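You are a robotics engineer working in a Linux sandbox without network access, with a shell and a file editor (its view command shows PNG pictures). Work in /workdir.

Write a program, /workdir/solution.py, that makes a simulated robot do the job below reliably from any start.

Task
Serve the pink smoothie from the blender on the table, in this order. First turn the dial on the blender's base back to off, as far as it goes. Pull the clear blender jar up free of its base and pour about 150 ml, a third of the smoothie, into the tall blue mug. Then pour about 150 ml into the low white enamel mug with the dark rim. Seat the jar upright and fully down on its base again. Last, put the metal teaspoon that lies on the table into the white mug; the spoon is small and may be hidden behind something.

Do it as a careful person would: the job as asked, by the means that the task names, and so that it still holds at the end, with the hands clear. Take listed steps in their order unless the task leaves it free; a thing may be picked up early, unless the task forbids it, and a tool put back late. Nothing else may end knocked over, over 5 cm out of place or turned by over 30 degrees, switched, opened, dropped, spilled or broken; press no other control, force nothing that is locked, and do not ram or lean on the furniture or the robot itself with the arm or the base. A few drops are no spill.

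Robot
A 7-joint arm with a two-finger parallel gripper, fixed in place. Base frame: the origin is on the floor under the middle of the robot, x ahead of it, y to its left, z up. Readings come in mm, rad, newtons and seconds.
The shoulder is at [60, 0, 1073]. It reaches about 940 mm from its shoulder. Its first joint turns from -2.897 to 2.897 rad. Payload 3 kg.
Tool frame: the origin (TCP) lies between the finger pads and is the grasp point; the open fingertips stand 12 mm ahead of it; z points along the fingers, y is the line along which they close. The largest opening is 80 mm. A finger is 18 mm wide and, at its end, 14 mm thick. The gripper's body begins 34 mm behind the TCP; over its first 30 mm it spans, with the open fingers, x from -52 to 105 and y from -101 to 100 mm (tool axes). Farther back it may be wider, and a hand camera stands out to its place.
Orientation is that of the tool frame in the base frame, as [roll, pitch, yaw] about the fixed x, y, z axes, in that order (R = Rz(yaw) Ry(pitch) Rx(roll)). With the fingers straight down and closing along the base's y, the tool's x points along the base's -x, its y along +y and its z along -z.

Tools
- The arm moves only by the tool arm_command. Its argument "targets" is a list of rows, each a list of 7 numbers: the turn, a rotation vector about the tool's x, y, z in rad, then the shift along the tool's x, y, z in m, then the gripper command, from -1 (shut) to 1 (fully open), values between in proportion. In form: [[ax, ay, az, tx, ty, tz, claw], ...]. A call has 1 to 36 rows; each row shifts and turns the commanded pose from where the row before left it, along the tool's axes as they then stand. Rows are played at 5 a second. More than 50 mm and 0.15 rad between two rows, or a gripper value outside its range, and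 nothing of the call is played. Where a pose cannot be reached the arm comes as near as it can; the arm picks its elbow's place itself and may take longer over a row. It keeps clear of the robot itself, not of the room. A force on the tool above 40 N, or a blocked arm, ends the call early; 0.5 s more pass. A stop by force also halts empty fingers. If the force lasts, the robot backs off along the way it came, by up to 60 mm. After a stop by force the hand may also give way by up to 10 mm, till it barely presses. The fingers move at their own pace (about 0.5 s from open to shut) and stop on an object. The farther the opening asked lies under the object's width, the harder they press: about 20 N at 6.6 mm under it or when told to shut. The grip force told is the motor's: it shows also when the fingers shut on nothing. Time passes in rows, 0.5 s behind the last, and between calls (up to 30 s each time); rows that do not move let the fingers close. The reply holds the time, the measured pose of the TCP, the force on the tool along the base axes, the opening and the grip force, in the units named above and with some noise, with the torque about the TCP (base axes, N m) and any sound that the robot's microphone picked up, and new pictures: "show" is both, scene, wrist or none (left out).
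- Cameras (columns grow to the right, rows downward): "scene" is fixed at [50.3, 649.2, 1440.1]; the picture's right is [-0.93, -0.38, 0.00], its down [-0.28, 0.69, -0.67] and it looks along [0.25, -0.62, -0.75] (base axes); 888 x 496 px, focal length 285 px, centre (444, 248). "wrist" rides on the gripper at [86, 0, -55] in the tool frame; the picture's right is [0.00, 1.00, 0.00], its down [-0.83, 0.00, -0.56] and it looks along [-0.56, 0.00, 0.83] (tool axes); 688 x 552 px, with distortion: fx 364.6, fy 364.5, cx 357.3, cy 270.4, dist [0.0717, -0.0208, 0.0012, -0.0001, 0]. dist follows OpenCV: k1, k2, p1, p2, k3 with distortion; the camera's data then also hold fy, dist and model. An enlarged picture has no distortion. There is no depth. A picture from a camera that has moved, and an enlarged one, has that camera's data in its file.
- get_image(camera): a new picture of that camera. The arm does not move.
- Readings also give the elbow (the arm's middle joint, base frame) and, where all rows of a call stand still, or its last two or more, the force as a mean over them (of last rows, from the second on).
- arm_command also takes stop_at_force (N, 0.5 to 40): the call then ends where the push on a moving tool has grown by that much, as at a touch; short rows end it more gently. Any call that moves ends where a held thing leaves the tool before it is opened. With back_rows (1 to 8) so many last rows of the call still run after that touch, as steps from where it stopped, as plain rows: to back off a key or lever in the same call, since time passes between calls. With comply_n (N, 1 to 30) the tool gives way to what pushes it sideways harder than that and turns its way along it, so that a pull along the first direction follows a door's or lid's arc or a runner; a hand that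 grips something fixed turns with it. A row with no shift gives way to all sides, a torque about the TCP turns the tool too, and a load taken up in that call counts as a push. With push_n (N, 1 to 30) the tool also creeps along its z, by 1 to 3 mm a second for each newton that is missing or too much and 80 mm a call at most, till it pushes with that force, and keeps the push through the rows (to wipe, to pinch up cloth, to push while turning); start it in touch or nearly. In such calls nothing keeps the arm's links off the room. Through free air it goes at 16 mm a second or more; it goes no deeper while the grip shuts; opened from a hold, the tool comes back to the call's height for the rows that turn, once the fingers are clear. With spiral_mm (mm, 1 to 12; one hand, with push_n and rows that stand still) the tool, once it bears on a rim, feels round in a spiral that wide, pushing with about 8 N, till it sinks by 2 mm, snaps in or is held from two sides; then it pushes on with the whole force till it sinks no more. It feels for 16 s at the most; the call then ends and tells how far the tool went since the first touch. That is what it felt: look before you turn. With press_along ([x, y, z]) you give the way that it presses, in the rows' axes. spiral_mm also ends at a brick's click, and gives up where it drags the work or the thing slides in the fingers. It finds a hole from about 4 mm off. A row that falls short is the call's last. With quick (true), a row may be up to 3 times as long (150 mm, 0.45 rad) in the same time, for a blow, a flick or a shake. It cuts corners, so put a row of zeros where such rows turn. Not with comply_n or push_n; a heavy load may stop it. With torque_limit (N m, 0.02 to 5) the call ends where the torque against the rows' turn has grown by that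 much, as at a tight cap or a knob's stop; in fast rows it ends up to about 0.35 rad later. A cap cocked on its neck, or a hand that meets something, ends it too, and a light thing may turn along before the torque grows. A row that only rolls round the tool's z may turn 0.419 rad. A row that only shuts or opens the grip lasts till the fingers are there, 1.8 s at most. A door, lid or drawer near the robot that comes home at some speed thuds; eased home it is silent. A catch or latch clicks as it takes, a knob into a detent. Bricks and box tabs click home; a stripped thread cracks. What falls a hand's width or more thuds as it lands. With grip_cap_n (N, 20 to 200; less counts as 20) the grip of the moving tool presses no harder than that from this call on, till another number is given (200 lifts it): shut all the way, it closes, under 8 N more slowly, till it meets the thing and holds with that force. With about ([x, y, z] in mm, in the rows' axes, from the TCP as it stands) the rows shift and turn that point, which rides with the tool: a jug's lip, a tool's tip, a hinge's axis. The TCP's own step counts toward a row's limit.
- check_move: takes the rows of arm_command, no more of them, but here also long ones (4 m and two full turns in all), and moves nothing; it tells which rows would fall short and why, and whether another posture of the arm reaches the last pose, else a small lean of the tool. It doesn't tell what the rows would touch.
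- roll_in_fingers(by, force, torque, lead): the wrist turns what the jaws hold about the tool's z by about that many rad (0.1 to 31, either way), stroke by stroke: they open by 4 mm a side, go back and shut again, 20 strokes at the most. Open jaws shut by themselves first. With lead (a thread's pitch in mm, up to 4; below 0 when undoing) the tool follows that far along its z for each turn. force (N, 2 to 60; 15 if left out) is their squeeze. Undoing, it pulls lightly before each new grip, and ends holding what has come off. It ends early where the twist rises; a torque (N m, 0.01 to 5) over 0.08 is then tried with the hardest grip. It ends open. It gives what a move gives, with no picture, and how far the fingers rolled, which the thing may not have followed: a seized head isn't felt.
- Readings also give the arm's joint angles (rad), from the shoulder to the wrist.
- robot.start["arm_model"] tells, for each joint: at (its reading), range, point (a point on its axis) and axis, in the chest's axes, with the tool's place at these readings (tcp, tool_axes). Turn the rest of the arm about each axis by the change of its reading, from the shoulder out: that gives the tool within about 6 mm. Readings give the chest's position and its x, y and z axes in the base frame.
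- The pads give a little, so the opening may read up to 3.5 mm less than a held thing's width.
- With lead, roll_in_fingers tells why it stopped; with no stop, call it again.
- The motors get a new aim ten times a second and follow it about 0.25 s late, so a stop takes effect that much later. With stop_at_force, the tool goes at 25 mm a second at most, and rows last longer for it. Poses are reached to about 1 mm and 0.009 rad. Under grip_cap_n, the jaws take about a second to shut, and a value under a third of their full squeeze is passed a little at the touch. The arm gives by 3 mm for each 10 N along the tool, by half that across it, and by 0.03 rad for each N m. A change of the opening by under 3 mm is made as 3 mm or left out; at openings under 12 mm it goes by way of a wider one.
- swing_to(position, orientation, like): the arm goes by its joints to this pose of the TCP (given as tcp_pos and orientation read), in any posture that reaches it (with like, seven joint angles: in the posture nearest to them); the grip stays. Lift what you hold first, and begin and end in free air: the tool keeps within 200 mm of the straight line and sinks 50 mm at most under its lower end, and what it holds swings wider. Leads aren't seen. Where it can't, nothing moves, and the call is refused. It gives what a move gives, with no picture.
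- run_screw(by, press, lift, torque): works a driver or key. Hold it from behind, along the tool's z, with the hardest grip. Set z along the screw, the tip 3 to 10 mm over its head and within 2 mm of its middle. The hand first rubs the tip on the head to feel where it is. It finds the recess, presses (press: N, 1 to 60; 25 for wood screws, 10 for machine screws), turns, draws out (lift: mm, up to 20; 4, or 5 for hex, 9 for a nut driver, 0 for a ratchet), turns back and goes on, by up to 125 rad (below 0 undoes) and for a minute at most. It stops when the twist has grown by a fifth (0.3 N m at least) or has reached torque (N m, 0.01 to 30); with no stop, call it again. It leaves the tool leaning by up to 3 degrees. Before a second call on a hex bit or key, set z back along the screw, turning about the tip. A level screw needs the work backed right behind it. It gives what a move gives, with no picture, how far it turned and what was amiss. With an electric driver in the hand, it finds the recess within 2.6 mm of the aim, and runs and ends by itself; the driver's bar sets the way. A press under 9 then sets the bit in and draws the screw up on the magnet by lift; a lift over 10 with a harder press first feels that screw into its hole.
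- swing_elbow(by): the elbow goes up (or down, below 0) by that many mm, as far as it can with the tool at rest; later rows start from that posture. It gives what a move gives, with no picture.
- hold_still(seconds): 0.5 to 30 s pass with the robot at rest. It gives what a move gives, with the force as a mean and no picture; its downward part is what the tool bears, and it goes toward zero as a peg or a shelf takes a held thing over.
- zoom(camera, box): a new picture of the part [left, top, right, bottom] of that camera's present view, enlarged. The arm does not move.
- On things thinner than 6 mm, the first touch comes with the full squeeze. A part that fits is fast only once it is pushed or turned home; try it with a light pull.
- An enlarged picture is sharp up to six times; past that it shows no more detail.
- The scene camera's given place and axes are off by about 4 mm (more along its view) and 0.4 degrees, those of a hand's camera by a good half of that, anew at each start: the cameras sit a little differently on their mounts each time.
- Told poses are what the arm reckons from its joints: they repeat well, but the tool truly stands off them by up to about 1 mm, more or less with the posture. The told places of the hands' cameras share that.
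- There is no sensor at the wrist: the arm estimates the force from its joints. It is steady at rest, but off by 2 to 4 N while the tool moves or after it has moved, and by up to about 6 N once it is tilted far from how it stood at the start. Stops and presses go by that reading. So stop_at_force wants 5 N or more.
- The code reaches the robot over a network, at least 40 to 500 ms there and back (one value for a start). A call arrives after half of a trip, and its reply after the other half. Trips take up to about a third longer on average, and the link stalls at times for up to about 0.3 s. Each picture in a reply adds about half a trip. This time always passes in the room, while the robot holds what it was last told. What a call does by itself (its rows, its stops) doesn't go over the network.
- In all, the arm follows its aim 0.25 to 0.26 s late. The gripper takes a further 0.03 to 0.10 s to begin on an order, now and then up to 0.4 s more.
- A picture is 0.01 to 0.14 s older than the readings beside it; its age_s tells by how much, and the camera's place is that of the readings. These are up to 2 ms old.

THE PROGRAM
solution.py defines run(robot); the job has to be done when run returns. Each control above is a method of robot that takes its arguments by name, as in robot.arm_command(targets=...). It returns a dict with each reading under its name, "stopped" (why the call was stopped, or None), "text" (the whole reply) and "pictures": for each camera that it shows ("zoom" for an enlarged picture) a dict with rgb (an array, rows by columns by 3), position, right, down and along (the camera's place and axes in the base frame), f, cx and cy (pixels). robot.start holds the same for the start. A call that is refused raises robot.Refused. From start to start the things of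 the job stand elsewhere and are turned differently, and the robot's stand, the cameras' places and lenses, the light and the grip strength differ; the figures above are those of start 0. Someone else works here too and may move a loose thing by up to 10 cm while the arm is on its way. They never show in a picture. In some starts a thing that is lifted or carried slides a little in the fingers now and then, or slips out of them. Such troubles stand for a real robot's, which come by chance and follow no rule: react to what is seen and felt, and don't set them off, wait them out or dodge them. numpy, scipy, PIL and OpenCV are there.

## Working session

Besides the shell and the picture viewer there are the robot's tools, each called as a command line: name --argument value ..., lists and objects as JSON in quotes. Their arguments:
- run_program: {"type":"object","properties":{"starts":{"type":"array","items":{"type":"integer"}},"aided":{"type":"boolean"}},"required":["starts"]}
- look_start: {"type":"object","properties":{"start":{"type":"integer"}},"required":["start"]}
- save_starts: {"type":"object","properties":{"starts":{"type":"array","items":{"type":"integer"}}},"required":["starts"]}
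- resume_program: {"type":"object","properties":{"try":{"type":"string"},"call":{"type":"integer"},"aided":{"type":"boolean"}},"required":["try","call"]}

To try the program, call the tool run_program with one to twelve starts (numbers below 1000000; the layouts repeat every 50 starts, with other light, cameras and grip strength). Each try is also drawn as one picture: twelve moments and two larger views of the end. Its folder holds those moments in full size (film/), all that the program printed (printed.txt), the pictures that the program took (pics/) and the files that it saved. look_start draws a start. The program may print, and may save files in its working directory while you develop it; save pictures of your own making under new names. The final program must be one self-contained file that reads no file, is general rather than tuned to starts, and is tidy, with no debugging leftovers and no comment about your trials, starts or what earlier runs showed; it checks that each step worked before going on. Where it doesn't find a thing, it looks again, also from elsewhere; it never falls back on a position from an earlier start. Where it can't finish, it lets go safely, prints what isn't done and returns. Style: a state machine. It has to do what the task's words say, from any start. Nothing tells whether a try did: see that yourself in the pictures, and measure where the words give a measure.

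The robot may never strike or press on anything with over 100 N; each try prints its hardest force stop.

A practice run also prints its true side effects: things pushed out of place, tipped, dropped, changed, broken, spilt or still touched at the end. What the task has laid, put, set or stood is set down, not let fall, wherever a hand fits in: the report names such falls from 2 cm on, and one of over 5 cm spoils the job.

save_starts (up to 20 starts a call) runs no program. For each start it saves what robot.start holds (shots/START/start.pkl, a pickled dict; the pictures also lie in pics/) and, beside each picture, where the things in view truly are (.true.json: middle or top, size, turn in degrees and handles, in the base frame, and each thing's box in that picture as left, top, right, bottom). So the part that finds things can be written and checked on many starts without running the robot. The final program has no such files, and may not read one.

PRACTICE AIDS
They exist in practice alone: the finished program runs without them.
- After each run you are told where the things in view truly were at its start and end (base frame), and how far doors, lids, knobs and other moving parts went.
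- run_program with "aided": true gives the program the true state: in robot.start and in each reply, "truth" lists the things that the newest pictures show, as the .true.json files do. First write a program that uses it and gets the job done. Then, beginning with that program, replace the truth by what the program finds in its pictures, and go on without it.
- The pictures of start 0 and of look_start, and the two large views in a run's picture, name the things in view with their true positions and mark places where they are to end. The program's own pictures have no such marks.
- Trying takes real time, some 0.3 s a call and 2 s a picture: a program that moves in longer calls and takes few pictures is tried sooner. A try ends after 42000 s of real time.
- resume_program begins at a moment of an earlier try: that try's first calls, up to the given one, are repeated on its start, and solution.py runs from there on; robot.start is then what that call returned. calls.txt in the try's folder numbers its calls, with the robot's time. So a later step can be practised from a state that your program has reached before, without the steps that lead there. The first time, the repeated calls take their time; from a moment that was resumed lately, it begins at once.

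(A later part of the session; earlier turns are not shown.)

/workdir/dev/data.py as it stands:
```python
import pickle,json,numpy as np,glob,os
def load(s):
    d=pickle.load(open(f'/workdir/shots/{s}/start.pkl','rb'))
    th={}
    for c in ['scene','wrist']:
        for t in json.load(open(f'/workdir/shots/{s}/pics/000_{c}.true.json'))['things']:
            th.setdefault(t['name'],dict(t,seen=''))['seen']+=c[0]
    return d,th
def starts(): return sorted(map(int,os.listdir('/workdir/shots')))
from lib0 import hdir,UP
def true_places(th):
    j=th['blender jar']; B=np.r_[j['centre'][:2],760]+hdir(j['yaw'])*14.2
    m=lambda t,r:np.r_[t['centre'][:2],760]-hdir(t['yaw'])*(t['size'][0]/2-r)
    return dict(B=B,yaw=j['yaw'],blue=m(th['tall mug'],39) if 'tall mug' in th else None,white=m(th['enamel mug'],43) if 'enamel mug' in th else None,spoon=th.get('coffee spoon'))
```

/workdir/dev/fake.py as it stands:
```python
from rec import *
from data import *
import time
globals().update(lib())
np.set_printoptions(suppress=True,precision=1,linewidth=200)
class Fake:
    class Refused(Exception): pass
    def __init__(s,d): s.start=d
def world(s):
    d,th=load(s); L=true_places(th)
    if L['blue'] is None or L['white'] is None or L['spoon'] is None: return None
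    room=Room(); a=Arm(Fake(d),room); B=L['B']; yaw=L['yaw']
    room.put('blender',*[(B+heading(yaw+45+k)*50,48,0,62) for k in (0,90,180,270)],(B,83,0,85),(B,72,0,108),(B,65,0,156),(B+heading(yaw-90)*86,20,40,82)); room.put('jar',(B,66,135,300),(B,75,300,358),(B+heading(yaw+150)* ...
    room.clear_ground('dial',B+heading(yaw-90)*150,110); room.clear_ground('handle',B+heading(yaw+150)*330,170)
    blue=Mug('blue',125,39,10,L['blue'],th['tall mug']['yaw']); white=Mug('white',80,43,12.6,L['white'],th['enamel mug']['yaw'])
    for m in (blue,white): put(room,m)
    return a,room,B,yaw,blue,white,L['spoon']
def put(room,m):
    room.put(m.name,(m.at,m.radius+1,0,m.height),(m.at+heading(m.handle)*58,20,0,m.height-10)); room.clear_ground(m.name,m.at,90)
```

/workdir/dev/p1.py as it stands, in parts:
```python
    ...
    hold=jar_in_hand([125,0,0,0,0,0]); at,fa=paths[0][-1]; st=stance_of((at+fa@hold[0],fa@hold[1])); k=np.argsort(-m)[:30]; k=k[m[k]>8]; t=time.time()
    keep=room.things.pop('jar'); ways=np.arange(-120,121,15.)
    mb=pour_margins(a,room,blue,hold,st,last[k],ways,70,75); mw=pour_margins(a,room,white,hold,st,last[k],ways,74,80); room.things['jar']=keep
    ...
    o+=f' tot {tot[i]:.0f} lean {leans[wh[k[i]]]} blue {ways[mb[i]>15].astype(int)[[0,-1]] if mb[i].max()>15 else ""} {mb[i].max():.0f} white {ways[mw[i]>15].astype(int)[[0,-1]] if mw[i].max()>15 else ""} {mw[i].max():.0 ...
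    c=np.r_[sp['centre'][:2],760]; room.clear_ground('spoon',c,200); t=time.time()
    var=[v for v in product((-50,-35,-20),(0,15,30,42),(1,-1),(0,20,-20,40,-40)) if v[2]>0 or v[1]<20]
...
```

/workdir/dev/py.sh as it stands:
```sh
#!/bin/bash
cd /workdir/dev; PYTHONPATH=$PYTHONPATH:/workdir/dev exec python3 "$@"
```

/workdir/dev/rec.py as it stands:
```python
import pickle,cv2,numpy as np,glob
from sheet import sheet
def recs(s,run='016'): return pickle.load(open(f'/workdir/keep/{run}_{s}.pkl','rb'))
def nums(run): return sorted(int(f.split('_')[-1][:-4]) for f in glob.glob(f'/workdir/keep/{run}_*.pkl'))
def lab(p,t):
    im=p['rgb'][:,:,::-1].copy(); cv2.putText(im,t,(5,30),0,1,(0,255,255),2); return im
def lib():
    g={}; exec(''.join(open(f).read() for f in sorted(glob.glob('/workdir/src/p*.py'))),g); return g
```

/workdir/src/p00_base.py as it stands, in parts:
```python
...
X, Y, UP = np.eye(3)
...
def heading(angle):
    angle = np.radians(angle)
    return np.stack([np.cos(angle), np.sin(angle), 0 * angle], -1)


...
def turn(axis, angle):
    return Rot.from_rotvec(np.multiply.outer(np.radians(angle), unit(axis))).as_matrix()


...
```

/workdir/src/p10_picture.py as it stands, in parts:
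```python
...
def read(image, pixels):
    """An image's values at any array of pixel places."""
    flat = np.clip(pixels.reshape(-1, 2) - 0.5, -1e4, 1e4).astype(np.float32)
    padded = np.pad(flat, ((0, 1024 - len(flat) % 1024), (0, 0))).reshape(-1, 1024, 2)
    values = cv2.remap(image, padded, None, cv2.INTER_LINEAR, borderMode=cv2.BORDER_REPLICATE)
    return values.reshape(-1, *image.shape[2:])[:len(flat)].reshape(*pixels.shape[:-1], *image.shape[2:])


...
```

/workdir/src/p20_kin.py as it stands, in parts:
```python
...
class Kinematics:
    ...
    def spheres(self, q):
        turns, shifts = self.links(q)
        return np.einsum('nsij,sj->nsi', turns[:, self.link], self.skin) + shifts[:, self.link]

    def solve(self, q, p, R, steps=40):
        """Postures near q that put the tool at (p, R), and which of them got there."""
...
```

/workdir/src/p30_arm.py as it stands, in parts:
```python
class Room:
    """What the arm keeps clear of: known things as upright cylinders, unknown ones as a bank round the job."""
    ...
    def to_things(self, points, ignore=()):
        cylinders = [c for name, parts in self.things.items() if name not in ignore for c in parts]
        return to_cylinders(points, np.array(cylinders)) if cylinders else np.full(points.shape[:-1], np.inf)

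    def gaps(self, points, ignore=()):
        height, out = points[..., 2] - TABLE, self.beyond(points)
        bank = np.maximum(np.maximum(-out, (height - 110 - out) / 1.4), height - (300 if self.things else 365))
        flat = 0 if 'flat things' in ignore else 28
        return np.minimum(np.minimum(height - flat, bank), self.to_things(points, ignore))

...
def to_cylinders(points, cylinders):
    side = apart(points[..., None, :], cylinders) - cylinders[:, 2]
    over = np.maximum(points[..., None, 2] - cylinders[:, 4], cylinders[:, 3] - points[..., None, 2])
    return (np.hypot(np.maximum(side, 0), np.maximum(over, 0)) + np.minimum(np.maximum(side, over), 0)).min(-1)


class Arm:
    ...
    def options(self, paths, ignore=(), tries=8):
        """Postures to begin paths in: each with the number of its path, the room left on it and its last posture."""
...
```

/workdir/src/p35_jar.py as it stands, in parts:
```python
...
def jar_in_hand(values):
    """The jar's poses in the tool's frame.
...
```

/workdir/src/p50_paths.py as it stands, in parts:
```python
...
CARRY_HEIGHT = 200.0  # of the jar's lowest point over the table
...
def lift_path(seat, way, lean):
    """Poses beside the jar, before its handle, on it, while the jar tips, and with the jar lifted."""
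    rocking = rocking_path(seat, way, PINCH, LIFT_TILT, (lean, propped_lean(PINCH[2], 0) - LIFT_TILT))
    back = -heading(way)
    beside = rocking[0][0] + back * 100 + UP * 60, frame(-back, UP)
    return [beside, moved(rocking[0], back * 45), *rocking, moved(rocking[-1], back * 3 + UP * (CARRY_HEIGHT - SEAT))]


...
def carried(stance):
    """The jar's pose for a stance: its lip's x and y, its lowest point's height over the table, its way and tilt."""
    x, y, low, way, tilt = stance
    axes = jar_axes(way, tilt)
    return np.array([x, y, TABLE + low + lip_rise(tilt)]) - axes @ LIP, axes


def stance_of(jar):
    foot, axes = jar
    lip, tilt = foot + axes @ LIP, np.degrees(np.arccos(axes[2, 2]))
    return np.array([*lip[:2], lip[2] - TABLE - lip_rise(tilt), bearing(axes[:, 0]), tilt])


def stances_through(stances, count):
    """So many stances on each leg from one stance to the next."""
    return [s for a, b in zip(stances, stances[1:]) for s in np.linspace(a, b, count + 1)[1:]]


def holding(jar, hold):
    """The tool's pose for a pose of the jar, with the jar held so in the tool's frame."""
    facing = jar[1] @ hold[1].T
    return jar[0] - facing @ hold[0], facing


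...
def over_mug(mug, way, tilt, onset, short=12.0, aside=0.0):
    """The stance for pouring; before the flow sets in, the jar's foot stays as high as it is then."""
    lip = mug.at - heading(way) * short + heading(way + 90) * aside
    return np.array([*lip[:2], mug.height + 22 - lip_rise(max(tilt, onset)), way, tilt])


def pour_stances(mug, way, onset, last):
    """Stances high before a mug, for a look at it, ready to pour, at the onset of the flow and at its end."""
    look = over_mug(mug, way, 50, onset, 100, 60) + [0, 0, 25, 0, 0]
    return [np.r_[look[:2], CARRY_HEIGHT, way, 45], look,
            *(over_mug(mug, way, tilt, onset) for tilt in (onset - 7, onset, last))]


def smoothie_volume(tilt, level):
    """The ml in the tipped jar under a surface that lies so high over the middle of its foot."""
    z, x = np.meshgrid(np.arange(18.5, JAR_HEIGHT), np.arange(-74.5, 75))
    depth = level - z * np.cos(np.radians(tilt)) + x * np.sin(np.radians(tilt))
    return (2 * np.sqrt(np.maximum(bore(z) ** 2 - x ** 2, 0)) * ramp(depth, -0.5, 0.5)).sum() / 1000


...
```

```bash
cd /workdir/dev; cat > p2.py <<'E'
from fake import *
import sys
for s in map(int,sys.argv[1:]):
    a,room,B,yaw,blue,white,sp=world(s); R=turn(UP,8-yaw); rm=lambda p:(R@(p-B))[:2].round().astype(int)
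    paths=[lift_path(B+UP*SEAT,yaw-30,l) for l in (24,)]; f,wh,m,last=a.options(paths,('jar',),60)
    hold=jar_in_hand([125,0,0,0,0,0]); at,fa=paths[0][-1]; st=stance_of((at+fa@hold[0],fa@hold[1])); k=np.argsort(-m)[0]
    print(s,'B',B,'robot',rm(np.zeros(3)),'mast',rm(np.array([-165,165,0])),'blue',rm(blue.at),'white',rm(white.at),'q',last[k].round(2).tolist(),m[k]); room.things.pop('jar')
    for mug,on,la in ((blue,70,75),(white,74,80)):
      for w in range(-75,106,15):
        ks=[st]+pour_stances(mug,st[3]+w,on,la); js=[carried(x) for x in stances_through(ks[:2],5)+stances_through(ks[1:],2)]
        q=last[k][None]; worst={}
        def note(n,v,i):
            if v<worst.get(n,(1e9,))[0]: worst[n]=(v,i)
        for i,j in enumerate(js):
            q,ok=a.kin.solve(q,*holding(j,hold),10); b=a.kin.spheres(q)[0]; r=a.kin.radii
            if not ok[0]: note('reach',-99,i); break
            P=j[0]+JAR_SKIN[:,:3]@j[1].T
            note('jarthings',(room.to_things(P,(mug.name,))-JAR_SKIN[:,3]).min(),i); note('jarbank',(room.gaps(P,tuple(room.things)+('flat things',))-JAR_SKIN[:,3]).min(),i)
            note('things',(room.to_things(b)-r).min(),i); note('bank',(room.gaps(b,tuple(room.things))-r).min(),i)
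            note('mast',(to_cylinders(b,Room.MAST[:2])-r).min()-10,i); note('col',(to_cylinders(b[6:],Room.MAST[2:])-r[6:]).min()-10,i)
            sl=np.minimum(q-a.kin.low,a.kin.high-q)[0]; note('j%d'%(sl.argmin()+1),sl.min()*130,i); note('elbow',(q[0,3]-.55)*130,i)
        print('  ',mug.name,w,' '.join(f'{n}:{v:.0f}@{i}' for n,(v,i) in worst.items() if v<25))
E
./py.sh p2.py 0 3 22 34
```

```text
0 B [490.1 500.  760. ] robot [-490 -500] mast [-655 -335] blue [-146 -209] white [-169  136] q [1.36, 0.58, -0.09, 1.82, -1.89, 2.01, -0.85] 44.4993150147082
   blue -75 reach:-99@2
   blue -60 reach:-99@2
   blue -45 elbow:19@3 reach:-99@4
   blue -30 
   blue -15 
   blue 0 mast:17@6
   blue 15 mast:-24@4
   blue 30 mast:-91@5 col:-27@8 j4:0@8
   blue 45 mast:-77@6 col:-19@5 j4:0@6 reach:-99@7
   blue 60 reach:-99@2
   blue 75 col:12@1 j4:20@1 reach:-99@2
   blue 90 col:-23@1 j4:0@1 reach:-99@2
   blue 105 mast:-61@1 col:-23@1 j4:0@1 reach:-99@2
   white -75 reach:-99@1
   white -60 reach:-99@1
   white -45 reach:-99@1
   white -30 elbow:-5@1 reach:-99@2
   white -15 reach:-99@2
   white 0 reach:-99@3
   white 15 jarbank:-29@6 bank:-89@6 mast:24@4 elbow:16@4
   white 30 jarbank:-8@6 bank:-66@6 mast:1@4
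   white 45 jarbank:22@6 bank:-2@6 mast:11@6
   white 60 mast:18@4
   white 75 mast:24@4 col:25@5 j4:18@5
   white 90 mast:-17@6 col:5@4 j4:0@5 j5:2@4 reach:-99@7
   white 105 col:19@2 j4:2@2 reach:-99@3
3 B [490.1 450.  760. ] robot [-490 -450] mast [-655 -285] blue [  17 -235] white [-237  -32] q [1.25, 0.46, 0.01, 2.01, -1.91, 2.06, -0.78] 47.586688473540306
   blue -75 reach:-99@2
   blue -60 reach:-99@3
   blue -45 jarthings:-43@10
   blue -30 jarthings:-11@7
   blue -15 
   blue 0 
   blue 15 col:-25@8 j4:6@8
   blue 30 col:-16@3 j4:7@3 reach:-99@4
   blue 45 col:-23@2 j4:2@2 reach:-99@3
   blue 60 col:17@1 j4:21@1 reach:-99@2
   blue 75 col:-15@1 j4:2@1 reach:-99@2
   blue 90 mast:-69@1 col:-6@1 j4:0@1 reach:-99@2
   blue 105 mast:-101@1 col:11@1 j4:0@1 reach:-99@2
   white -75 elbow:24@1 reach:-99@2
   white -60 reach:-99@2
   white -45 reach:-99@2
   white -30 reach:-99@3
   white -15 bank:3@3 reach:-99@4
   white 0 jarbank:-0@6 bank:-88@6 mast:-0@4
   white 15 jarbank:6@6 bank:-72@6 mast:-11@4
   white 30 bank:-31@6 mast:-46@4
   white 45 mast:-89@4 col:6@10 j4:19@11
   white 60 mast:-107@4 col:-5@5 j4:12@5 reach:-99@7
   white 75 reach:-99@2
   white 90 col:-15@1 j4:9@1 reach:-99@2
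   white 105 mast:-46@1 col:-42@1 j4:0@1 reach:-99@2
22 B [490.1 450.  760. ] robot [-490 -450] mast [-655 -285] blue [  47 -186] white [-222   88] q [1.41, 0.47, -0.17, 2.01, -1.85, 2.0, -0.76] 33.59896095019455
   blue -75 reach:-99@2
   blue -60 elbow:-6@2 reach:-99@3
   blue -45 elbow:18@3 reach:-99@4
   blue -30 jarthings:-45@10
   blue -15 jarthings:-5@10
   blue 0 
   blue 15 col:23@8
   blue 30 col:-16@4 j4:0@4 reach:-99@5
   blue 45 col:-1@2 j4:14@2 reach:-99@3
   blue 60 mast:-52@2 col:-16@2 j4:0@2 reach:-99@3
   blue 75 col:6@1 j4:10@1 reach:-99@2
   blue 90 col:-2@1 j4:0@1 reach:-99@2
   blue 105 mast:-68@1 col:11@1 j4:0@1 reach:-99@2
   white -75 reach:-99@1
   white -60 reach:-99@1
   white -45 reach:-99@2
   white -30 reach:-99@2
   white -15 bank:19@2 reach:-99@3
   white 0 bank:-22@3 reach:-99@4
   white 15 jarbank:-38@6 bank:-88@6 mast:-21@4
   white 30 jarbank:-18@6 bank:-64@6 mast:-24@6
   white 45 jarbank:18@6 bank:-0@6 mast:-37@4
   white 60 mast:-47@4
   white 75 mast:-32@3 col:-17@3 j4:1@3 reach:-99@4
   white 90 mast:10@2 col:-40@2 j4:0@2 reach:-99@3
   white 105 mast:-18@2 col:-9@2 j4:0@2 reach:-99@3
34 B [490.1 450.  760. ] robot [-490 -450] mast [-655 -285] blue [-209 -222] white [-197   53] q [1.37, 0.47, -0.12, 2.0, -1.87, 2.01, -0.76] 37.982199747304406
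   blue -75 reach:-99@3
   blue -60 reach:-99@4
   blue -45 
   blue -30 
   blue -15 bank:18@6 mast:10@4
   blue 0 bank:18@6 mast:-20@8
   blue 15 mast:-93@4 j4:20@12
   blue 30 mast:-92@7 col:-7@8 j4:0@8 j1:0@9 reach:-99@10
   blue 45 mast:-101@3 col:-4@6 j4:10@3 reach:-99@7
   blue 60 col:7@1 j4:21@1 reach:-99@2
   blue 75 reach:-99@1
   blue 90 reach:-99@1
   blue 105 reach:-99@1
   white -75 reach:-99@1
   white -60 elbow:17@1 reach:-99@2
   white -45 reach:-99@2
   white -30 bank:23@2 elbow:-5@2 reach:-99@3
   white -15 reach:-99@3
   white 0 jarbank:-15@6 bank:-89@6 mast:20@4 elbow:23@4
   white 15 jarbank:-9@6 bank:-84@6 mast:-13@4
   white 30 jarbank:13@6 bank:-37@6 mast:-10@6
   white 45 mast:-33@5
   white 60 mast:-58@4 col:-9@7 j4:14@7
   white 75 col:-10@2 j4:11@2 reach:-99@3
   white 90 col:18@1 j4:22@1 reach:-99@2
   white 105 col:-11@1 j4:3@1 reach:-99@2
```

```bash
cd /workdir; python3 - <<'E'
p='src/p50_paths.py'; s=open(p).read()
a=s.index("def stances_through"); b=s.index("def holding")
s=s[:a]+'''def stances_through(stances, count):
    """So many stances on each leg from one stance to the next; the wrist, far behind the lip, goes straight."""
    def shifted(stance, by):
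        return stance + np.r_[heading(stance[3]) * by, 0, 0]

    wrists = [shifted(stance, -400) for stance in stances]
    return [shifted(s, 400) for a, b in zip(wrists, wrists[1:]) for s in np.linspace(a, b, count + 1)[1:]]


'''+s[b:]
a=s.index("def pour_stances"); b=s.index("def smoothie_volume")
s=s[:a]+'''def pour_stances(mug, way, onset, last):
    """Stances high over a mug, for a look at it, ready to pour, at the onset of the flow and at its end."""
    look = over_mug(mug, way, onset - 11, onset, 25, 50) + [0, 0, 15, 0, 0]
    return [np.r_[mug.at[:2], CARRY_HEIGHT, way, 50], look,
            *(over_mug(mug, way, tilt, onset) for tilt in (onset - 5, onset, last))]


'''+s[b:]
open(p,'w').write(s)
p='dev/fake.py'; s=open(p).read()
s=s.replace("heading(yaw+150)*330,170","heading(yaw+150)*400,300")
open(p,'w').write(s)
p='dev/p1.py'; s=open(p).read()
s=s[:s.index("    c=np.r_[sp")]+"    print(o,'| free',mb.max().round(),mw.max().round(),flush=True)\n"
s=s.replace("np.arange(-120,121,15.)","np.arange(-70,101,5.)")
open(p,'w').write(s)
E
cd dev; ./py.sh p1.py
```

```text
 0 lift [44 44 34] tot 44 lean 16 blue [-55  10] 45 white [10 80] 45 1.0s | free 45.0 45.0
 1 lift [43 43 28] tot 42 lean 24 blue [-20  15] 42 white [ 0 75] 45 1.0s | free 45.0 45.0
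 2 lift [48 48 44] tot 45 lean 16 blue [-60 -15] 45 white [20 80] 45 0.8s | free 45.0 45.0
 3 lift [48 48 44] tot 44 lean 24 blue [-10   5] 44 white [-25  10] 45 0.8s | free 45.0 45.0
 4 lift [48 48 44] tot 31 lean 16 blue [ 5 15] 31 white [35 85] 46 0.8s | free 31.0 46.0
 5 lift [36 32 -2] tot 36 lean 16 blue [-30   0] 46 white [20 85] 45 0.6s | free 46.0 45.0
 6 lift [48 48 44] tot 45 lean 24 blue [-65 -10] 45 white [20 80] 45 0.9s | free 45.0 45.0
 7 lift [48 48 44] tot 44 lean 24 blue [-15   0] 44 white [20 80] 46 1.2s | free 44.0 46.0
 8 lift [48 48 44] tot 45 lean 16 blue [-55 -10] 45 white [25 80] 45 0.9s | free 45.0 45.0
 9 lift [38 38 18] tot 38 lean 16 blue [-30  10] 45 white [ 5 80] 42 0.9s | free 45.0 45.0
10 lift [47 47 44] tot 45 lean 16 blue [-45  10] 45 white [25 80] 45 1.0s | free 45.0 45.0
11 lift [48 48 35] tot 45 lean 24 blue [-55   5] 45 white [ 5 70] 45 1.2s | free 45.0 45.0
12 lift [35 35  9] tot 35 lean 16 blue [-10  10] 37 white [-20  45] 45 1.2s | free 45.0 45.0
13 lift [48 48 44] tot 42 lean 24 blue [-5 10] 42 white [20 80] 46 1.2s | free 42.0 46.0
14 lift [48 48 42] tot 45 lean 16 blue [-15  15] 45 white [15 80] 46 1.3s | free 45.0 46.0
15 lift [48 48 44] tot 45 lean 16 blue [-50 -10] 45 white [10 75] 45 0.9s | free 45.0 45.0
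16 lift [48 48 44] tot 45 lean 24 blue [-20   5] 45 white [ 5 75] 46 1.2s | free 45.0 46.0
17 lift [37 37 26] tot 37 lean 16 blue [-20  10] 45 white [ 0 75] 38 0.9s | free 45.0 45.0
18 lift [48 48 44] tot 46 lean 16 blue [-70  10] 46 white [10 75] 46 1.1s | free 46.0 46.0
19 lift [48 48 26] tot 45 lean 16 blue [-25  10] 45 white [10 80] 45 0.9s | free 45.0 45.0
20 lift [48 48 44] tot 45 lean 16 blue [-40   5] 45 white [40 85] 46 0.8s | free 45.0 46.0
21 lift [36 36  7] tot 36 lean 16 blue [ 0 35] 45 white [20 85] 43 0.6s | free 45.0 45.0
22 lift [35 34  4] tot 29 lean 16 blue [ 5 15] 29 white [-5 65] 36 0.6s | free 29.0 45.0
23 lift [36 31 -3] tot 36 lean 16 blue [-35  10] 45 white [15 45] 45 0.6s | free 45.0 45.0
24 lift [47 47 43] tot 44 lean 16 blue [-20  10] 44 white [35 85] 46 0.9s | free 45.0 46.0
25 lift [35 34  5] tot 35 lean 16 blue [-50   5] 45 white [ 0 70] 45 0.7s | free 45.0 45.0
26 lift [35 34  2] tot 35 lean 16 blue [-30  25] 45 white [55 85] 43 0.6s | free 45.0 45.0
27 lift [48 48 44] tot 45 lean 24 blue [-70 -10] 45 white [10 75] 45 0.9s | free 45.0 45.0
28 lift [48 48 44] tot 45 lean 16 blue [-45  -5] 45 white [15 80] 46 1.0s | free 45.0 46.0
29 lift [48 48 28] tot 44 lean 24 blue [-15  10] 44 white [15 80] 45 1.0s | free 45.0 46.0
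30 lift [35 35 13] tot 35 lean 16 blue [-35  20] 45 white [45 80] 45 1.0s | free 45.0 45.0
31 lift [47 47 41] tot 44 lean 24 blue [-25   5] 44 white [ 5 75] 45 1.0s | free 45.0 45.0
32 lift [48 48 37] tot 44 lean 16 blue [-15  10] 44 white [-10  60] 45 1.0s | free 45.0 45.0
33 lift [47 47 43] tot 45 lean 16 blue [-60  -5] 45 white [25 85] 46 0.9s | free 45.0 46.0
34 lift [38 38 23] tot 38 lean 16 blue [-70 -15] 45 white [-10  55] 41 0.9s | free 45.0 45.0
35 lift [37 36  4] tot 37 lean 16 blue [-10  10] 40 white [ 5 80] 45 0.6s | free 44.0 45.0
```

```bash
cd /workdir; ls; wc -l src/*.py dev/*.py; cat dev/mk.sh dev/py.sh
```

```text
dev
keep
pics
runs
shots
solution.py
src
start0
t0.txt
tmp
    82 src/p00_base.py
    83 src/p10_picture.py
    83 src/p20_kin.py
   215 src/p30_arm.py
   115 src/p35_jar.py
   237 src/p40_find.py
   164 src/p50_paths.py
    14 dev/data.py
    19 dev/e1.py
    28 dev/e10.py
    34 dev/e11.py
    66 dev/e12.py
    25 dev/e2.py
    33 dev/e3.py
    12 dev/e4.py
    20 dev/e5.py
    37 dev/e6.py
    42 dev/e7.py
    27 dev/e8.py
    50 dev/e9.py
    19 dev/fake.py
    26 dev/jar0.py
     6 dev/jar1.py
    74 dev/kin.py
    55 dev/lib0.py
    34 dev/m1.py
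    19 dev/m2.py
    24 dev/m3.py
    18 dev/p1.py
    22 dev/p2.py
    34 dev/plan0.py
     8 dev/rec.py
    42 dev/s1.py
    13 dev/sheet.py
     3 dev/skin.py
    32 dev/timed.py
    23 dev/v1.py
    10 dev/v2.py
    24 dev/v3.py
    16 dev/v4.py
    31 dev/v5.py
    18 dev/v6.py
    22 dev/v7.py
    22 dev/v8.py
    21 dev/v9.py
    24 dev/vis.py
  2026 total
#!/bin/bash
# mk.sh [extra files] -> solution.py
cd /workdir; cat src/p*.py "$@" > solution.py; python3 -m pyflakes solution.py 2>/dev/null; python3 -c "import ast;ast.parse(open('solution.py').read())"
#!/bin/bash
cd /workdir/dev; PYTHONPATH=$PYTHONPATH:/workdir/dev exec python3 "$@"
```

```bash
cd /workdir; cat src/p00_base.py src/p10_picture.py src/p20_kin.py
```

```text
"""Serve the smoothie: dial off, pour into both mugs, seat the jar, put the spoon into the white mug.

Lengths are in mm and angles in degrees (joints in rad). Places are in the robot's base frame.
A pose is a pair (position, rotation matrix).
"""
import warnings
from dataclasses import dataclass
from itertools import product

import cv2
import numpy as np
from scipy.optimize import brentq, minimize
from scipy.spatial.transform import Rotation as Rot

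X, Y, UP = np.eye(3)
TABLE = 760.0


class Trouble(Exception):
    """A step did not work out."""


# ---------------------------------------------------------------- geometry

def unit(v):
    v = np.asarray(v, float)
    return v / np.linalg.norm(v, axis=-1, keepdims=True)


def heading(angle):
    angle = np.radians(angle)
    return np.stack([np.cos(angle), np.sin(angle), 0 * angle], -1)


def bearing(v):
    return np.degrees(np.arctan2(v[..., 1], v[..., 0]))


def wrap(angle):
    return (angle + 180) % 360 - 180


def apart(a, b):
    """The distance between two places, seen from above."""
    return np.linalg.norm(np.asarray(a)[..., :2] - np.asarray(b)[..., :2], axis=-1)


def turn(axis, angle):
    return Rot.from_rotvec(np.multiply.outer(np.radians(angle), unit(axis))).as_matrix()


def frame(z, x):
    z = unit(z)
    x = unit(x - z * (x @ z))
    return np.column_stack([x, np.cross(z, x), z])


def circle(count):
    return heading(np.arange(count) * 360 / count)


def between(a, b, step=30.0, swing=6.0):
    """Evenly spaced poses that lead from pose a to pose b."""
    spin = Rot.from_matrix(a[1].T @ b[1]).as_rotvec()
    count = int(max(np.linalg.norm(b[0] - a[0]) / step, np.degrees(np.linalg.norm(spin)) / swing)) + 1
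    return [(a[0] + (b[0] - a[0]) * s, a[1] @ Rot.from_rotvec(spin * s).as_matrix())
            for s in np.arange(1, count + 1) / count]


def ramp(value, low, high):
    return np.clip((value - low) / (high - low), 0, 1)


def refine(score, start, steps, rounds=300):
    """The nearest peak of a score, and its height."""
    start = np.asarray(start, float)
    simplex = start + np.vstack([np.zeros(len(start)), np.diag(steps)])
    best = minimize(lambda v: -score(v), start, method='Nelder-Mead',
                    options={'initial_simplex': simplex, 'xatol': 0.03, 'fatol': 1e-4, 'maxfev': rounds})
    return best.x, -best.fun


# ---------------------------------------------------------------- pictures

CAMERA_AT = np.array([85.6, 0.0, -54.6])
CAMERA_AXES = turn(Y, -34.23) @ turn(UP, 90)
FINGER_SLOPE = 0.2  # the fingers may hide whatever lies farther below the hand camera's axis


class Picture:
    """A picture with its camera, read at places in the room."""

    def __init__(self, data, on_hand=True, mount_error=(0, 0, 0)):
        self.rgb = np.asarray(data['rgb'], np.float32)
        self.axes = np.column_stack([data['right'], data['down'], data['along']])
        facing = self.axes @ CAMERA_AXES.T
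        self.tool = data['position'] - facing @ CAMERA_AT, facing
        self.eye = data['position'] + facing @ mount_error
        self.focal = np.array([data['f'], data.get('fy') or data['f']], float)
        self.centre = np.array([data['cx'], data['cy']], float)
        self.lens = data.get('dist')
        self.size = np.array(self.rgb.shape[1::-1])
        self.on_hand = on_hand

    def pixels(self, points):
        ray = (points - self.eye) @ self.axes
        slope = ray[..., :2] / np.maximum(ray[..., 2:], 1e-3)
        if self.lens is not None:
            k1, k2, p1, p2 = self.lens[:4]
            x, y = slope[..., 0], slope[..., 1]
            r2 = np.minimum(x * x + y * y, 2.2)
            gain = 1 + k1 * r2 + k2 * r2 * r2
            slope = np.stack([x * gain + 2 * p1 * x * y + p2 * (r2 + 2 * x * x),
                              y * gain + p1 * (r2 + 2 * y * y) + 2 * p2 * x * y], -1)
        return self.centre + self.focal * slope

    def shows(self, points, past_fingers=True):
        pixels = self.pixels(points)
        inside = ((pixels > 2) & (pixels < self.size - 2)).all(-1)
        if self.on_hand and past_fingers:
            inside &= pixels[..., 1] < self.centre[1] + self.focal[1] * FINGER_SLOPE
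        return inside

    def scale(self, point):
        """Pixels per mm at a place."""
        return self.focal[0] / max((point - self.eye) @ self.axes[:, 2], 1.0)

    def blurred(self, sigma):
        return cv2.GaussianBlur(self.rgb, (0, 0), max(sigma, 0.5))

    def sample(self, points, image=None):
        return read(self.rgb if image is None else image, self.pixels(points))


def read(image, pixels):
    """An image's values at any array of pixel places."""
    flat = np.clip(pixels.reshape(-1, 2) - 0.5, -1e4, 1e4).astype(np.float32)
    padded = np.pad(flat, ((0, 1024 - len(flat) % 1024), (0, 0))).reshape(-1, 1024, 2)
    values = cv2.remap(image, padded, None, cv2.INTER_LINEAR, borderMode=cv2.BORDER_REPLICATE)
    return values.reshape(-1, *image.shape[2:])[:len(flat)].reshape(*pixels.shape[:-1], *image.shape[2:])


def grid(centre, reach, step):
    """A level square of places round a centre; its rows run along y and its columns along x."""
    span = np.arange(-int(reach / step), int(reach / step) + 1) * step
    x, y = np.meshgrid(span, span)
    return centre + np.stack([x, y, 0 * x], -1)


def mount_error(picture, opening):
    """How far the hand camera sits off its told place, from the seams between the white fingers and their dark pads."""
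    at, facing = picture.tool
    seam = np.vstack([np.linspace((9, 9.1, 9), (9, 9.1, -5), 14), np.linspace((8, 7.6, -6), (-7, 7.6, -6), 7)])
    seam = seam + Y * opening / 2
    light = picture.blurred(1).mean(-1)

    def score(error, gap=0.3):
        white, dark = (np.vstack([seam + Y * s, (seam + Y * s) * [1, -1, 1]]) for s in (gap, -gap))
        white, dark = (picture.sample(at + (side - error[..., None, :]) @ facing.T, light) for side in (white, dark))
        return (np.tanh((white - dark) / 80) * ramp(white, 60, 200)).mean(-1)

    errors = np.array(list(product(np.arange(-10, 10.1, 0.8), repeat=3)))
    return refine(score, errors[score(errors, 0.6).argmax()], [0.4] * 3)[0]


# ---------------------------------------------------------------- the arm and the room it moves in

HAND_SKIN = np.array(
    [(0, y, -57, 23) for y in range(-84, 85, 21)] + [(0, y, -84, 28) for y in range(-78, 79, 26)]
    + [(0, 0, -140, 52), (0, -70, -122, 32), (0, 70, -122, 32), (-40, 0, -65, 25), (95, 0, -67, 22),
       (60, 0, -85, 12), (0, -15, -22, 15), (0, 15, -22, 15)], float)


class Kinematics:
    """The arm's joints and a skin of spheres, for many postures at once."""

    def __init__(self, start):
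        model = start['arm_model']
        chest, axes = np.array(start['chest position']), np.array(start['chest axes'])
        self.home = np.array(model['at'])
        self.low, self.high = np.array(model['range']).T
        self.points = chest + np.array(model['point']) @ axes
        self.axes = np.array([unit(a) for a in np.array(model['axis']) @ axes])
        self.tcp = np.array(start['tcp_pos'])
        self.tool = Rot.from_euler('xyz', start['orientation']).as_matrix()
        self.cross = np.cross(np.eye(3)[None], self.axes[:, None, :])
        self.shoulder = self.points[1]
        elbow, wrist = self.points[3], self.points[5]
        upper, hinge, fore, side = self.axes[2:6]
        skin = [(2, self.shoulder + upper * s, 62) for s in (130, 200, 270)]
        skin += [(3, elbow + hinge * s, 60) for s in (-55, 0, 55)]
        skin += [(4, wrist - fore * back + side * out, r) for back, out, r in (
            (300, 0, 62), (230, 0, 60), (180, 45, 52), (130, 80, 42), (80, 90, 44), (0, 78, 56), (0, 35, 56))]
        skin += [(5, wrist - side * 5, 54)]
        skin += [(5, self.tcp - self.tool[:, 2] * s, 54) for s in (190, 250)]
        skin += [(6, self.tcp + self.tool @ ball[:3], ball[3]) for ball in HAND_SKIN]
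        self.link = np.array([s[0] for s in skin])
        self.hand = self.link == 6
        self.skin = np.array([s[1] for s in skin])
        self.radii = np.array([s[2] for s in skin], float)

    def links(self, q):
        turn, shift = np.tile(np.eye(3), (len(q), 1, 1)), np.zeros((len(q), 3))
        turns, shifts = [], []
        for k, point, angle in zip(self.cross, self.points, (q - self.home).T):
            angle = angle[:, None, None]
            after = turn @ (np.eye(3) + np.sin(angle) * k + (1 - np.cos(angle)) * (k @ k))
            turn, shift = after, shift + (turn - after) @ point
            turns.append(turn)
            shifts.append(shift)
        return np.stack(turns, 1), np.stack(shifts, 1)

    def tool_pose(self, q):
        turns, shifts = self.links(q)
        return turns[:, 6] @ self.tcp + shifts[:, 6], turns[:, 6] @ self.tool

    def spheres(self, q):
        turns, shifts = self.links(q)
        return np.einsum('nsij,sj->nsi', turns[:, self.link], self.skin) + shifts[:, self.link]

    def solve(self, q, p, R, steps=40):
        """Postures near q that put the tool at (p, R), and which of them got there."""
        for _ in range(steps):
            turns, shifts = self.links(q)
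            tcp = turns[:, 6] @ self.tcp + shifts[:, 6]
            twist = Rot.from_matrix(R @ (turns[:, 6] @ self.tool).transpose(0, 2, 1)).as_rotvec()
            error = np.hstack([(p - tcp) / 300, twist])
            miss = np.linalg.norm(error, axis=1)
            if miss.max() < 1e-3:
                break
            axes = np.einsum('nkij,kj->nki', turns, self.axes)
            points = np.einsum('nkij,kj->nki', turns, self.points) + shifts
            jac = np.concatenate([np.cross(axes, tcp[:, None] - points) / 300, axes], 2)
            for _ in range(2):
                gram = jac.transpose(0, 2, 1) @ jac + 2e-3 * np.eye(6)
                step = (jac @ np.linalg.solve(gram, error[..., None]))[..., 0]
                stuck = ((q <= self.low) & (step < 0)) | ((q >= self.high) & (step > 0))
                jac = jac * ~stuck[..., None]
            step *= np.minimum(1, 0.4 / np.maximum(np.abs(step).max(1, keepdims=True), 1e-9))
            q = np.clip(q + step, self.low, self.high)
        return q, miss < 4e-3

    def slack(self, q):
        """How far the postures are from the joints' stops and from a stretched elbow, in rad."""
        return np.minimum(np.minimum(q - self.low, self.high - q).min(-1), q[..., 3] - 0.55)

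    def seeds(self, count, rng):
        return rng.uniform(self.low, self.high, (count, 7)) * [0.6, 0.8, 0.7, 1, 0.9, 1, 1]
```

```bash
cd /workdir; cat src/p30_arm.py
```

```text
class Room:
    """What the arm keeps clear of: known things as upright cylinders, unknown ones as a bank round the job."""

    MAST = np.array([(-165, 165, 45, 0, 1500), (-125, 157, 85, 1480, 1650), (60, 0, 85, 0, 1120)], float)
    WAYS = circle(48)[:, :2]

    def __init__(self):
        self.things = {}
        self.ground = {'robot': (0, 0, 330)}

    def put(self, name, *cylinders):
        """Each cylinder is (place, radius, height over the table of its foot, and of its top)."""
        self.things[name] = [(*at[:2], radius, TABLE + foot, TABLE + top) for at, radius, foot, top in cylinders]

    def clear_ground(self, name, at, radius):
        self.ground[name] = (*at[:2], radius)

    def beyond(self, points):
        """How far places lie outside the ground that the things of the job and the robot span."""
        discs = np.array(list(self.ground.values()), float)
        edge = (discs[:, :2] @ self.WAYS.T + discs[:, 2:]).max(0)
        return (points[..., :2] @ self.WAYS.T - edge).max(-1)

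    def to_things(self, points, ignore=()):
        cylinders = [c for name, parts in self.things.items() if name not in ignore for c in parts]
        return to_cylinders(points, np.array(cylinders)) if cylinders else np.full(points.shape[:-1], np.inf)

    def gaps(self, points, ignore=()):
        height, out = points[..., 2] - TABLE, self.beyond(points)
        bank = np.maximum(np.maximum(-out, (height - 110 - out) / 1.4), height - (300 if self.things else 365))
        flat = 0 if 'flat things' in ignore else 28
        return np.minimum(np.minimum(height - flat, bank), self.to_things(points, ignore))

    def in_sight(self, eye, target, ignore=()):
        line = target + np.linspace(0.02, 1, 60)[:, None] * (eye - target)
        return self.to_things(line, ignore).min() > 0


def to_cylinders(points, cylinders):
    side = apart(points[..., None, :], cylinders) - cylinders[:, 2]
    over = np.maximum(points[..., None, 2] - cylinders[:, 4], cylinders[:, 3] - points[..., None, 2])
    return (np.hypot(np.maximum(side, 0), np.maximum(over, 0)) + np.minimum(np.maximum(side, over), 0)).min(-1)


class Arm:
    """Moves, grips and looks."""

    def __init__(self, robot, room):
        self.robot, self.room = robot, room
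        self.state = robot.start
        self.kin = Kinematics(robot.start)
        self.rng = np.random.default_rng(1)
        self.opening = float(np.clip(self.width, 0, 80))
        self.first_view = Picture(robot.start['pictures']['wrist'])
        self.mount_errors = [mount_error(self.first_view, self.width)]

    @property
    def pose(self):
        return np.array(self.state['tcp_pos'], float), Rot.from_euler('xyz', self.state['orientation']).as_matrix()

    @property
    def joints(self):
        return np.array(self.state['joint angles'], float)

    @property
    def width(self):
        return self.state['grip_width']

    def call(self, tool, **arguments):
        reply = getattr(self.robot, tool)(**arguments)
        if 'tcp_pos' in reply:
            self.state = reply
        return reply

    def play(self, rows, **options):
        """Plays rows of (turn, shift in mm); tells why they were stopped, if they were."""
        rows = [[*map(float, spin), *map(float, shift / 1000), self.opening / 40 - 1] for spin, shift in rows]
        for first in range(0, len(rows), 36):
            stopped = self.call('arm_command', targets=rows[first:first + 36], **options)['stopped']
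            if stopped:
                return stopped
        return None

    def follow(self, poses, speed=150.0, spin=35.0, rest=0, **options):
        """Takes the tool through poses at no more than speed (mm/s) and spin (degrees/s)."""
        at, rows = self.pose, []
        for goal in poses:
            for pose in between(at, goal, speed / 5, spin / 5):
                rows.append((Rot.from_matrix(at[1].T @ pose[1]).as_rotvec(), (pose[0] - at[0]) @ at[1]))
                at = pose
        return self.play(rows + [np.zeros((2, 3))] * rest, **options)

    def shift(self, by, **options):
        at, facing = self.pose
        return self.follow([(at + by, facing)], **options)

    def grip(self, opening, rows=2, **options):
        self.opening = float(opening)
        self.play([np.zeros((2, 3))] * rows, **options)
        return self.width

    def clearance(self, postures, ignore=()):
        """The least gap between the arm and the room; the hand alone may come near what is to be ignored."""
        balls, radii, hand = self.kin.spheres(postures), self.kin.radii, self.kin.hand
        return np.hstack([self.room.gaps(balls[:, ~hand]) - radii[~hand],
                          self.room.gaps(balls[:, hand], ignore) - radii[hand],
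                          to_cylinders(balls[:, 6:], Room.MAST) - radii[6:] - 10,
                          to_cylinders(balls[:, :6], Room.MAST[:2]) - radii[:6] - 10]).min(1)

    def rehearse(self, postures, paths, which, ignore=()):
        """Follows paths in thought, one from each posture; tells the room left on the way, and the last postures."""
        at, facing = (np.array([[pose[part] for pose in path] for path in paths])[which] for part in (0, 1))
        margin, postures = np.full(len(which), np.inf), postures.copy()
        for step in range(at.shape[1]):
            live = np.flatnonzero(margin > -20)
            if len(live):
                postures[live], reached = self.kin.solve(postures[live], at[live, step], facing[live, step], 10)
                room = np.minimum(self.clearance(postures[live], ignore), self.kin.slack(postures[live]) * 130)
                margin[live] = np.minimum(margin[live], np.where(reached, room, -100))
        return margin, postures

    def options(self, paths, ignore=(), tries=8):
        """Postures to begin paths in: each with the number of its path, the room left on it and its last posture."""
        which = np.repeat(np.arange(len(paths)), tries)
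        seeds = self.kin.seeds(len(which), self.rng)
        seeds[::tries] = self.joints
        first, _ = self.kin.solve(seeds, *(np.array([path[0][part] for path in paths])[which] for part in (0, 1)))
        margin, last = self.rehearse(first, paths, which, ignore)
        return first, which, margin, last

    def way_is_free(self, a, b, need):
        line = np.linspace(a, b, int(np.abs(a - b).max() / 0.05) + 2)
        return self.clearance(line).min() >= need and self.kin.tool_pose(line)[1][:, 2, 2].max() < 0.45

    def ways(self, goal):
        """Free ways through the joints' space to a posture, the shorter ones first."""
        here = self.joints
        need = min(35, self.clearance(np.array([here, goal])).min() - 3)
        if self.way_is_free(here, goal, need):
            yield [goal]
        scatter = self.rng.normal(size=(600, 7)) * np.linspace(0.1, 1.0, 600)[:, None]
        vias = np.clip((here + goal) / 2 + scatter, self.kin.low + 0.2, self.kin.high - 0.2)
        for via in vias[(self.clearance(vias) > 50) & (self.kin.slack(vias) > 0.1)][:120]:
            if self.way_is_free(here, via, need) and self.way_is_free(via, goal, need):
                yield [via, goal]

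    def swing(self, posture):
        at, facing = self.kin.tool_pose(posture[None])
        with warnings.catch_warnings():
            warnings.simplefilter('ignore')
            angles = Rot.from_matrix(facing[0]).as_euler('xyz')
        try:
            reply = self.call('swing_to', position=at[0].tolist(), orientation=angles.tolist(), like=posture.tolist())
        except self.robot.Refused:
            return False
        if reply['stopped']:
            raise Trouble('the arm met something on its way')
        return True

    def travel(self, goal):
        """Goes to a posture by the joints; tells whether there was a way."""
        for attempt in range(4):
            way = next(self.ways(goal), None)
            if way is None:
                return False
            stops = []
            for a, b in zip([self.joints] + way, way):
                stops += list(np.linspace(a, b, int(np.abs(a - b).max() * (attempt + 1) / 1.5) + 2)[1:])
            if all(self.swing(stop) for stop in stops):
                return True
        return False

    def take(self, first, which, margin, costs=0.0, need=8):
        """Goes to the handiest of some options, and tells the number of its path; None if none has room."""
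        cost = costs + 0.7 * np.linalg.norm(first - self.joints, axis=1) + 60 / np.clip(margin, 1, 60)
        for k in [k for k in np.argsort(cost) if margin[k] > need][:6]:
            if self.travel(first[k]):
                return which[k]
        return None

    def go_to_start(self, paths, costs=0.0, ignore=(), need=8, tries=8):
        """Goes to the first pose of the handiest of some paths, and tells its number; None if none has room."""
        first, which, margin, _ = self.options(paths, ignore, tries)
        return self.take(first, which, margin, np.broadcast_to(costs, len(paths))[which], need)

    def aim(self, target, eyes, costs=0.0):
        """Points the hand camera at a target from one of some places; tells whether it could."""
        rolls = circle(8)
        paths = []
        for eye, top in product(eyes, rolls):
            facing = frame(target - eye, top + UP * 0.01) @ turn(Y, 21)
            paths.append([(eye - facing @ CAMERA_AT, facing)])
        costs = np.repeat(np.broadcast_to(costs, len(eyes)), len(rolls))
        return bool(paths) and self.go_to_start(paths, costs, need=25) is not None

    def picture(self, camera='wrist'):
        data = self.call('get_image', camera=camera)['pictures'][camera]
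        if camera != 'wrist':
            return Picture(data, on_hand=False)
        if len(self.mount_errors) < 5 and self.width > 75:
            self.mount_errors.append(mount_error(Picture(data), self.width))
        return Picture(data, mount_error=np.median(self.mount_errors, 0))

    def close_up(self, target, reach):
        """An enlarged picture from the hand of what lies within reach of a target."""
        at, facing = self.pose
        view, target = self.first_view, self.first_view.tool[0] + self.first_view.tool[1] @ ((target - at) @ facing)
        half = np.minimum(max(reach * view.scale(target), 46) * view.size / view.size[1], view.size / 2)
        middle = np.clip(view.pixels(target), half, view.size - half)
        reply = self.call('zoom', camera='wrist', box=[int(v) for v in (*(middle - half), *(middle + half))])
        return Picture(reply['pictures']['zoom'], mount_error=np.median(self.mount_errors, 0))
```

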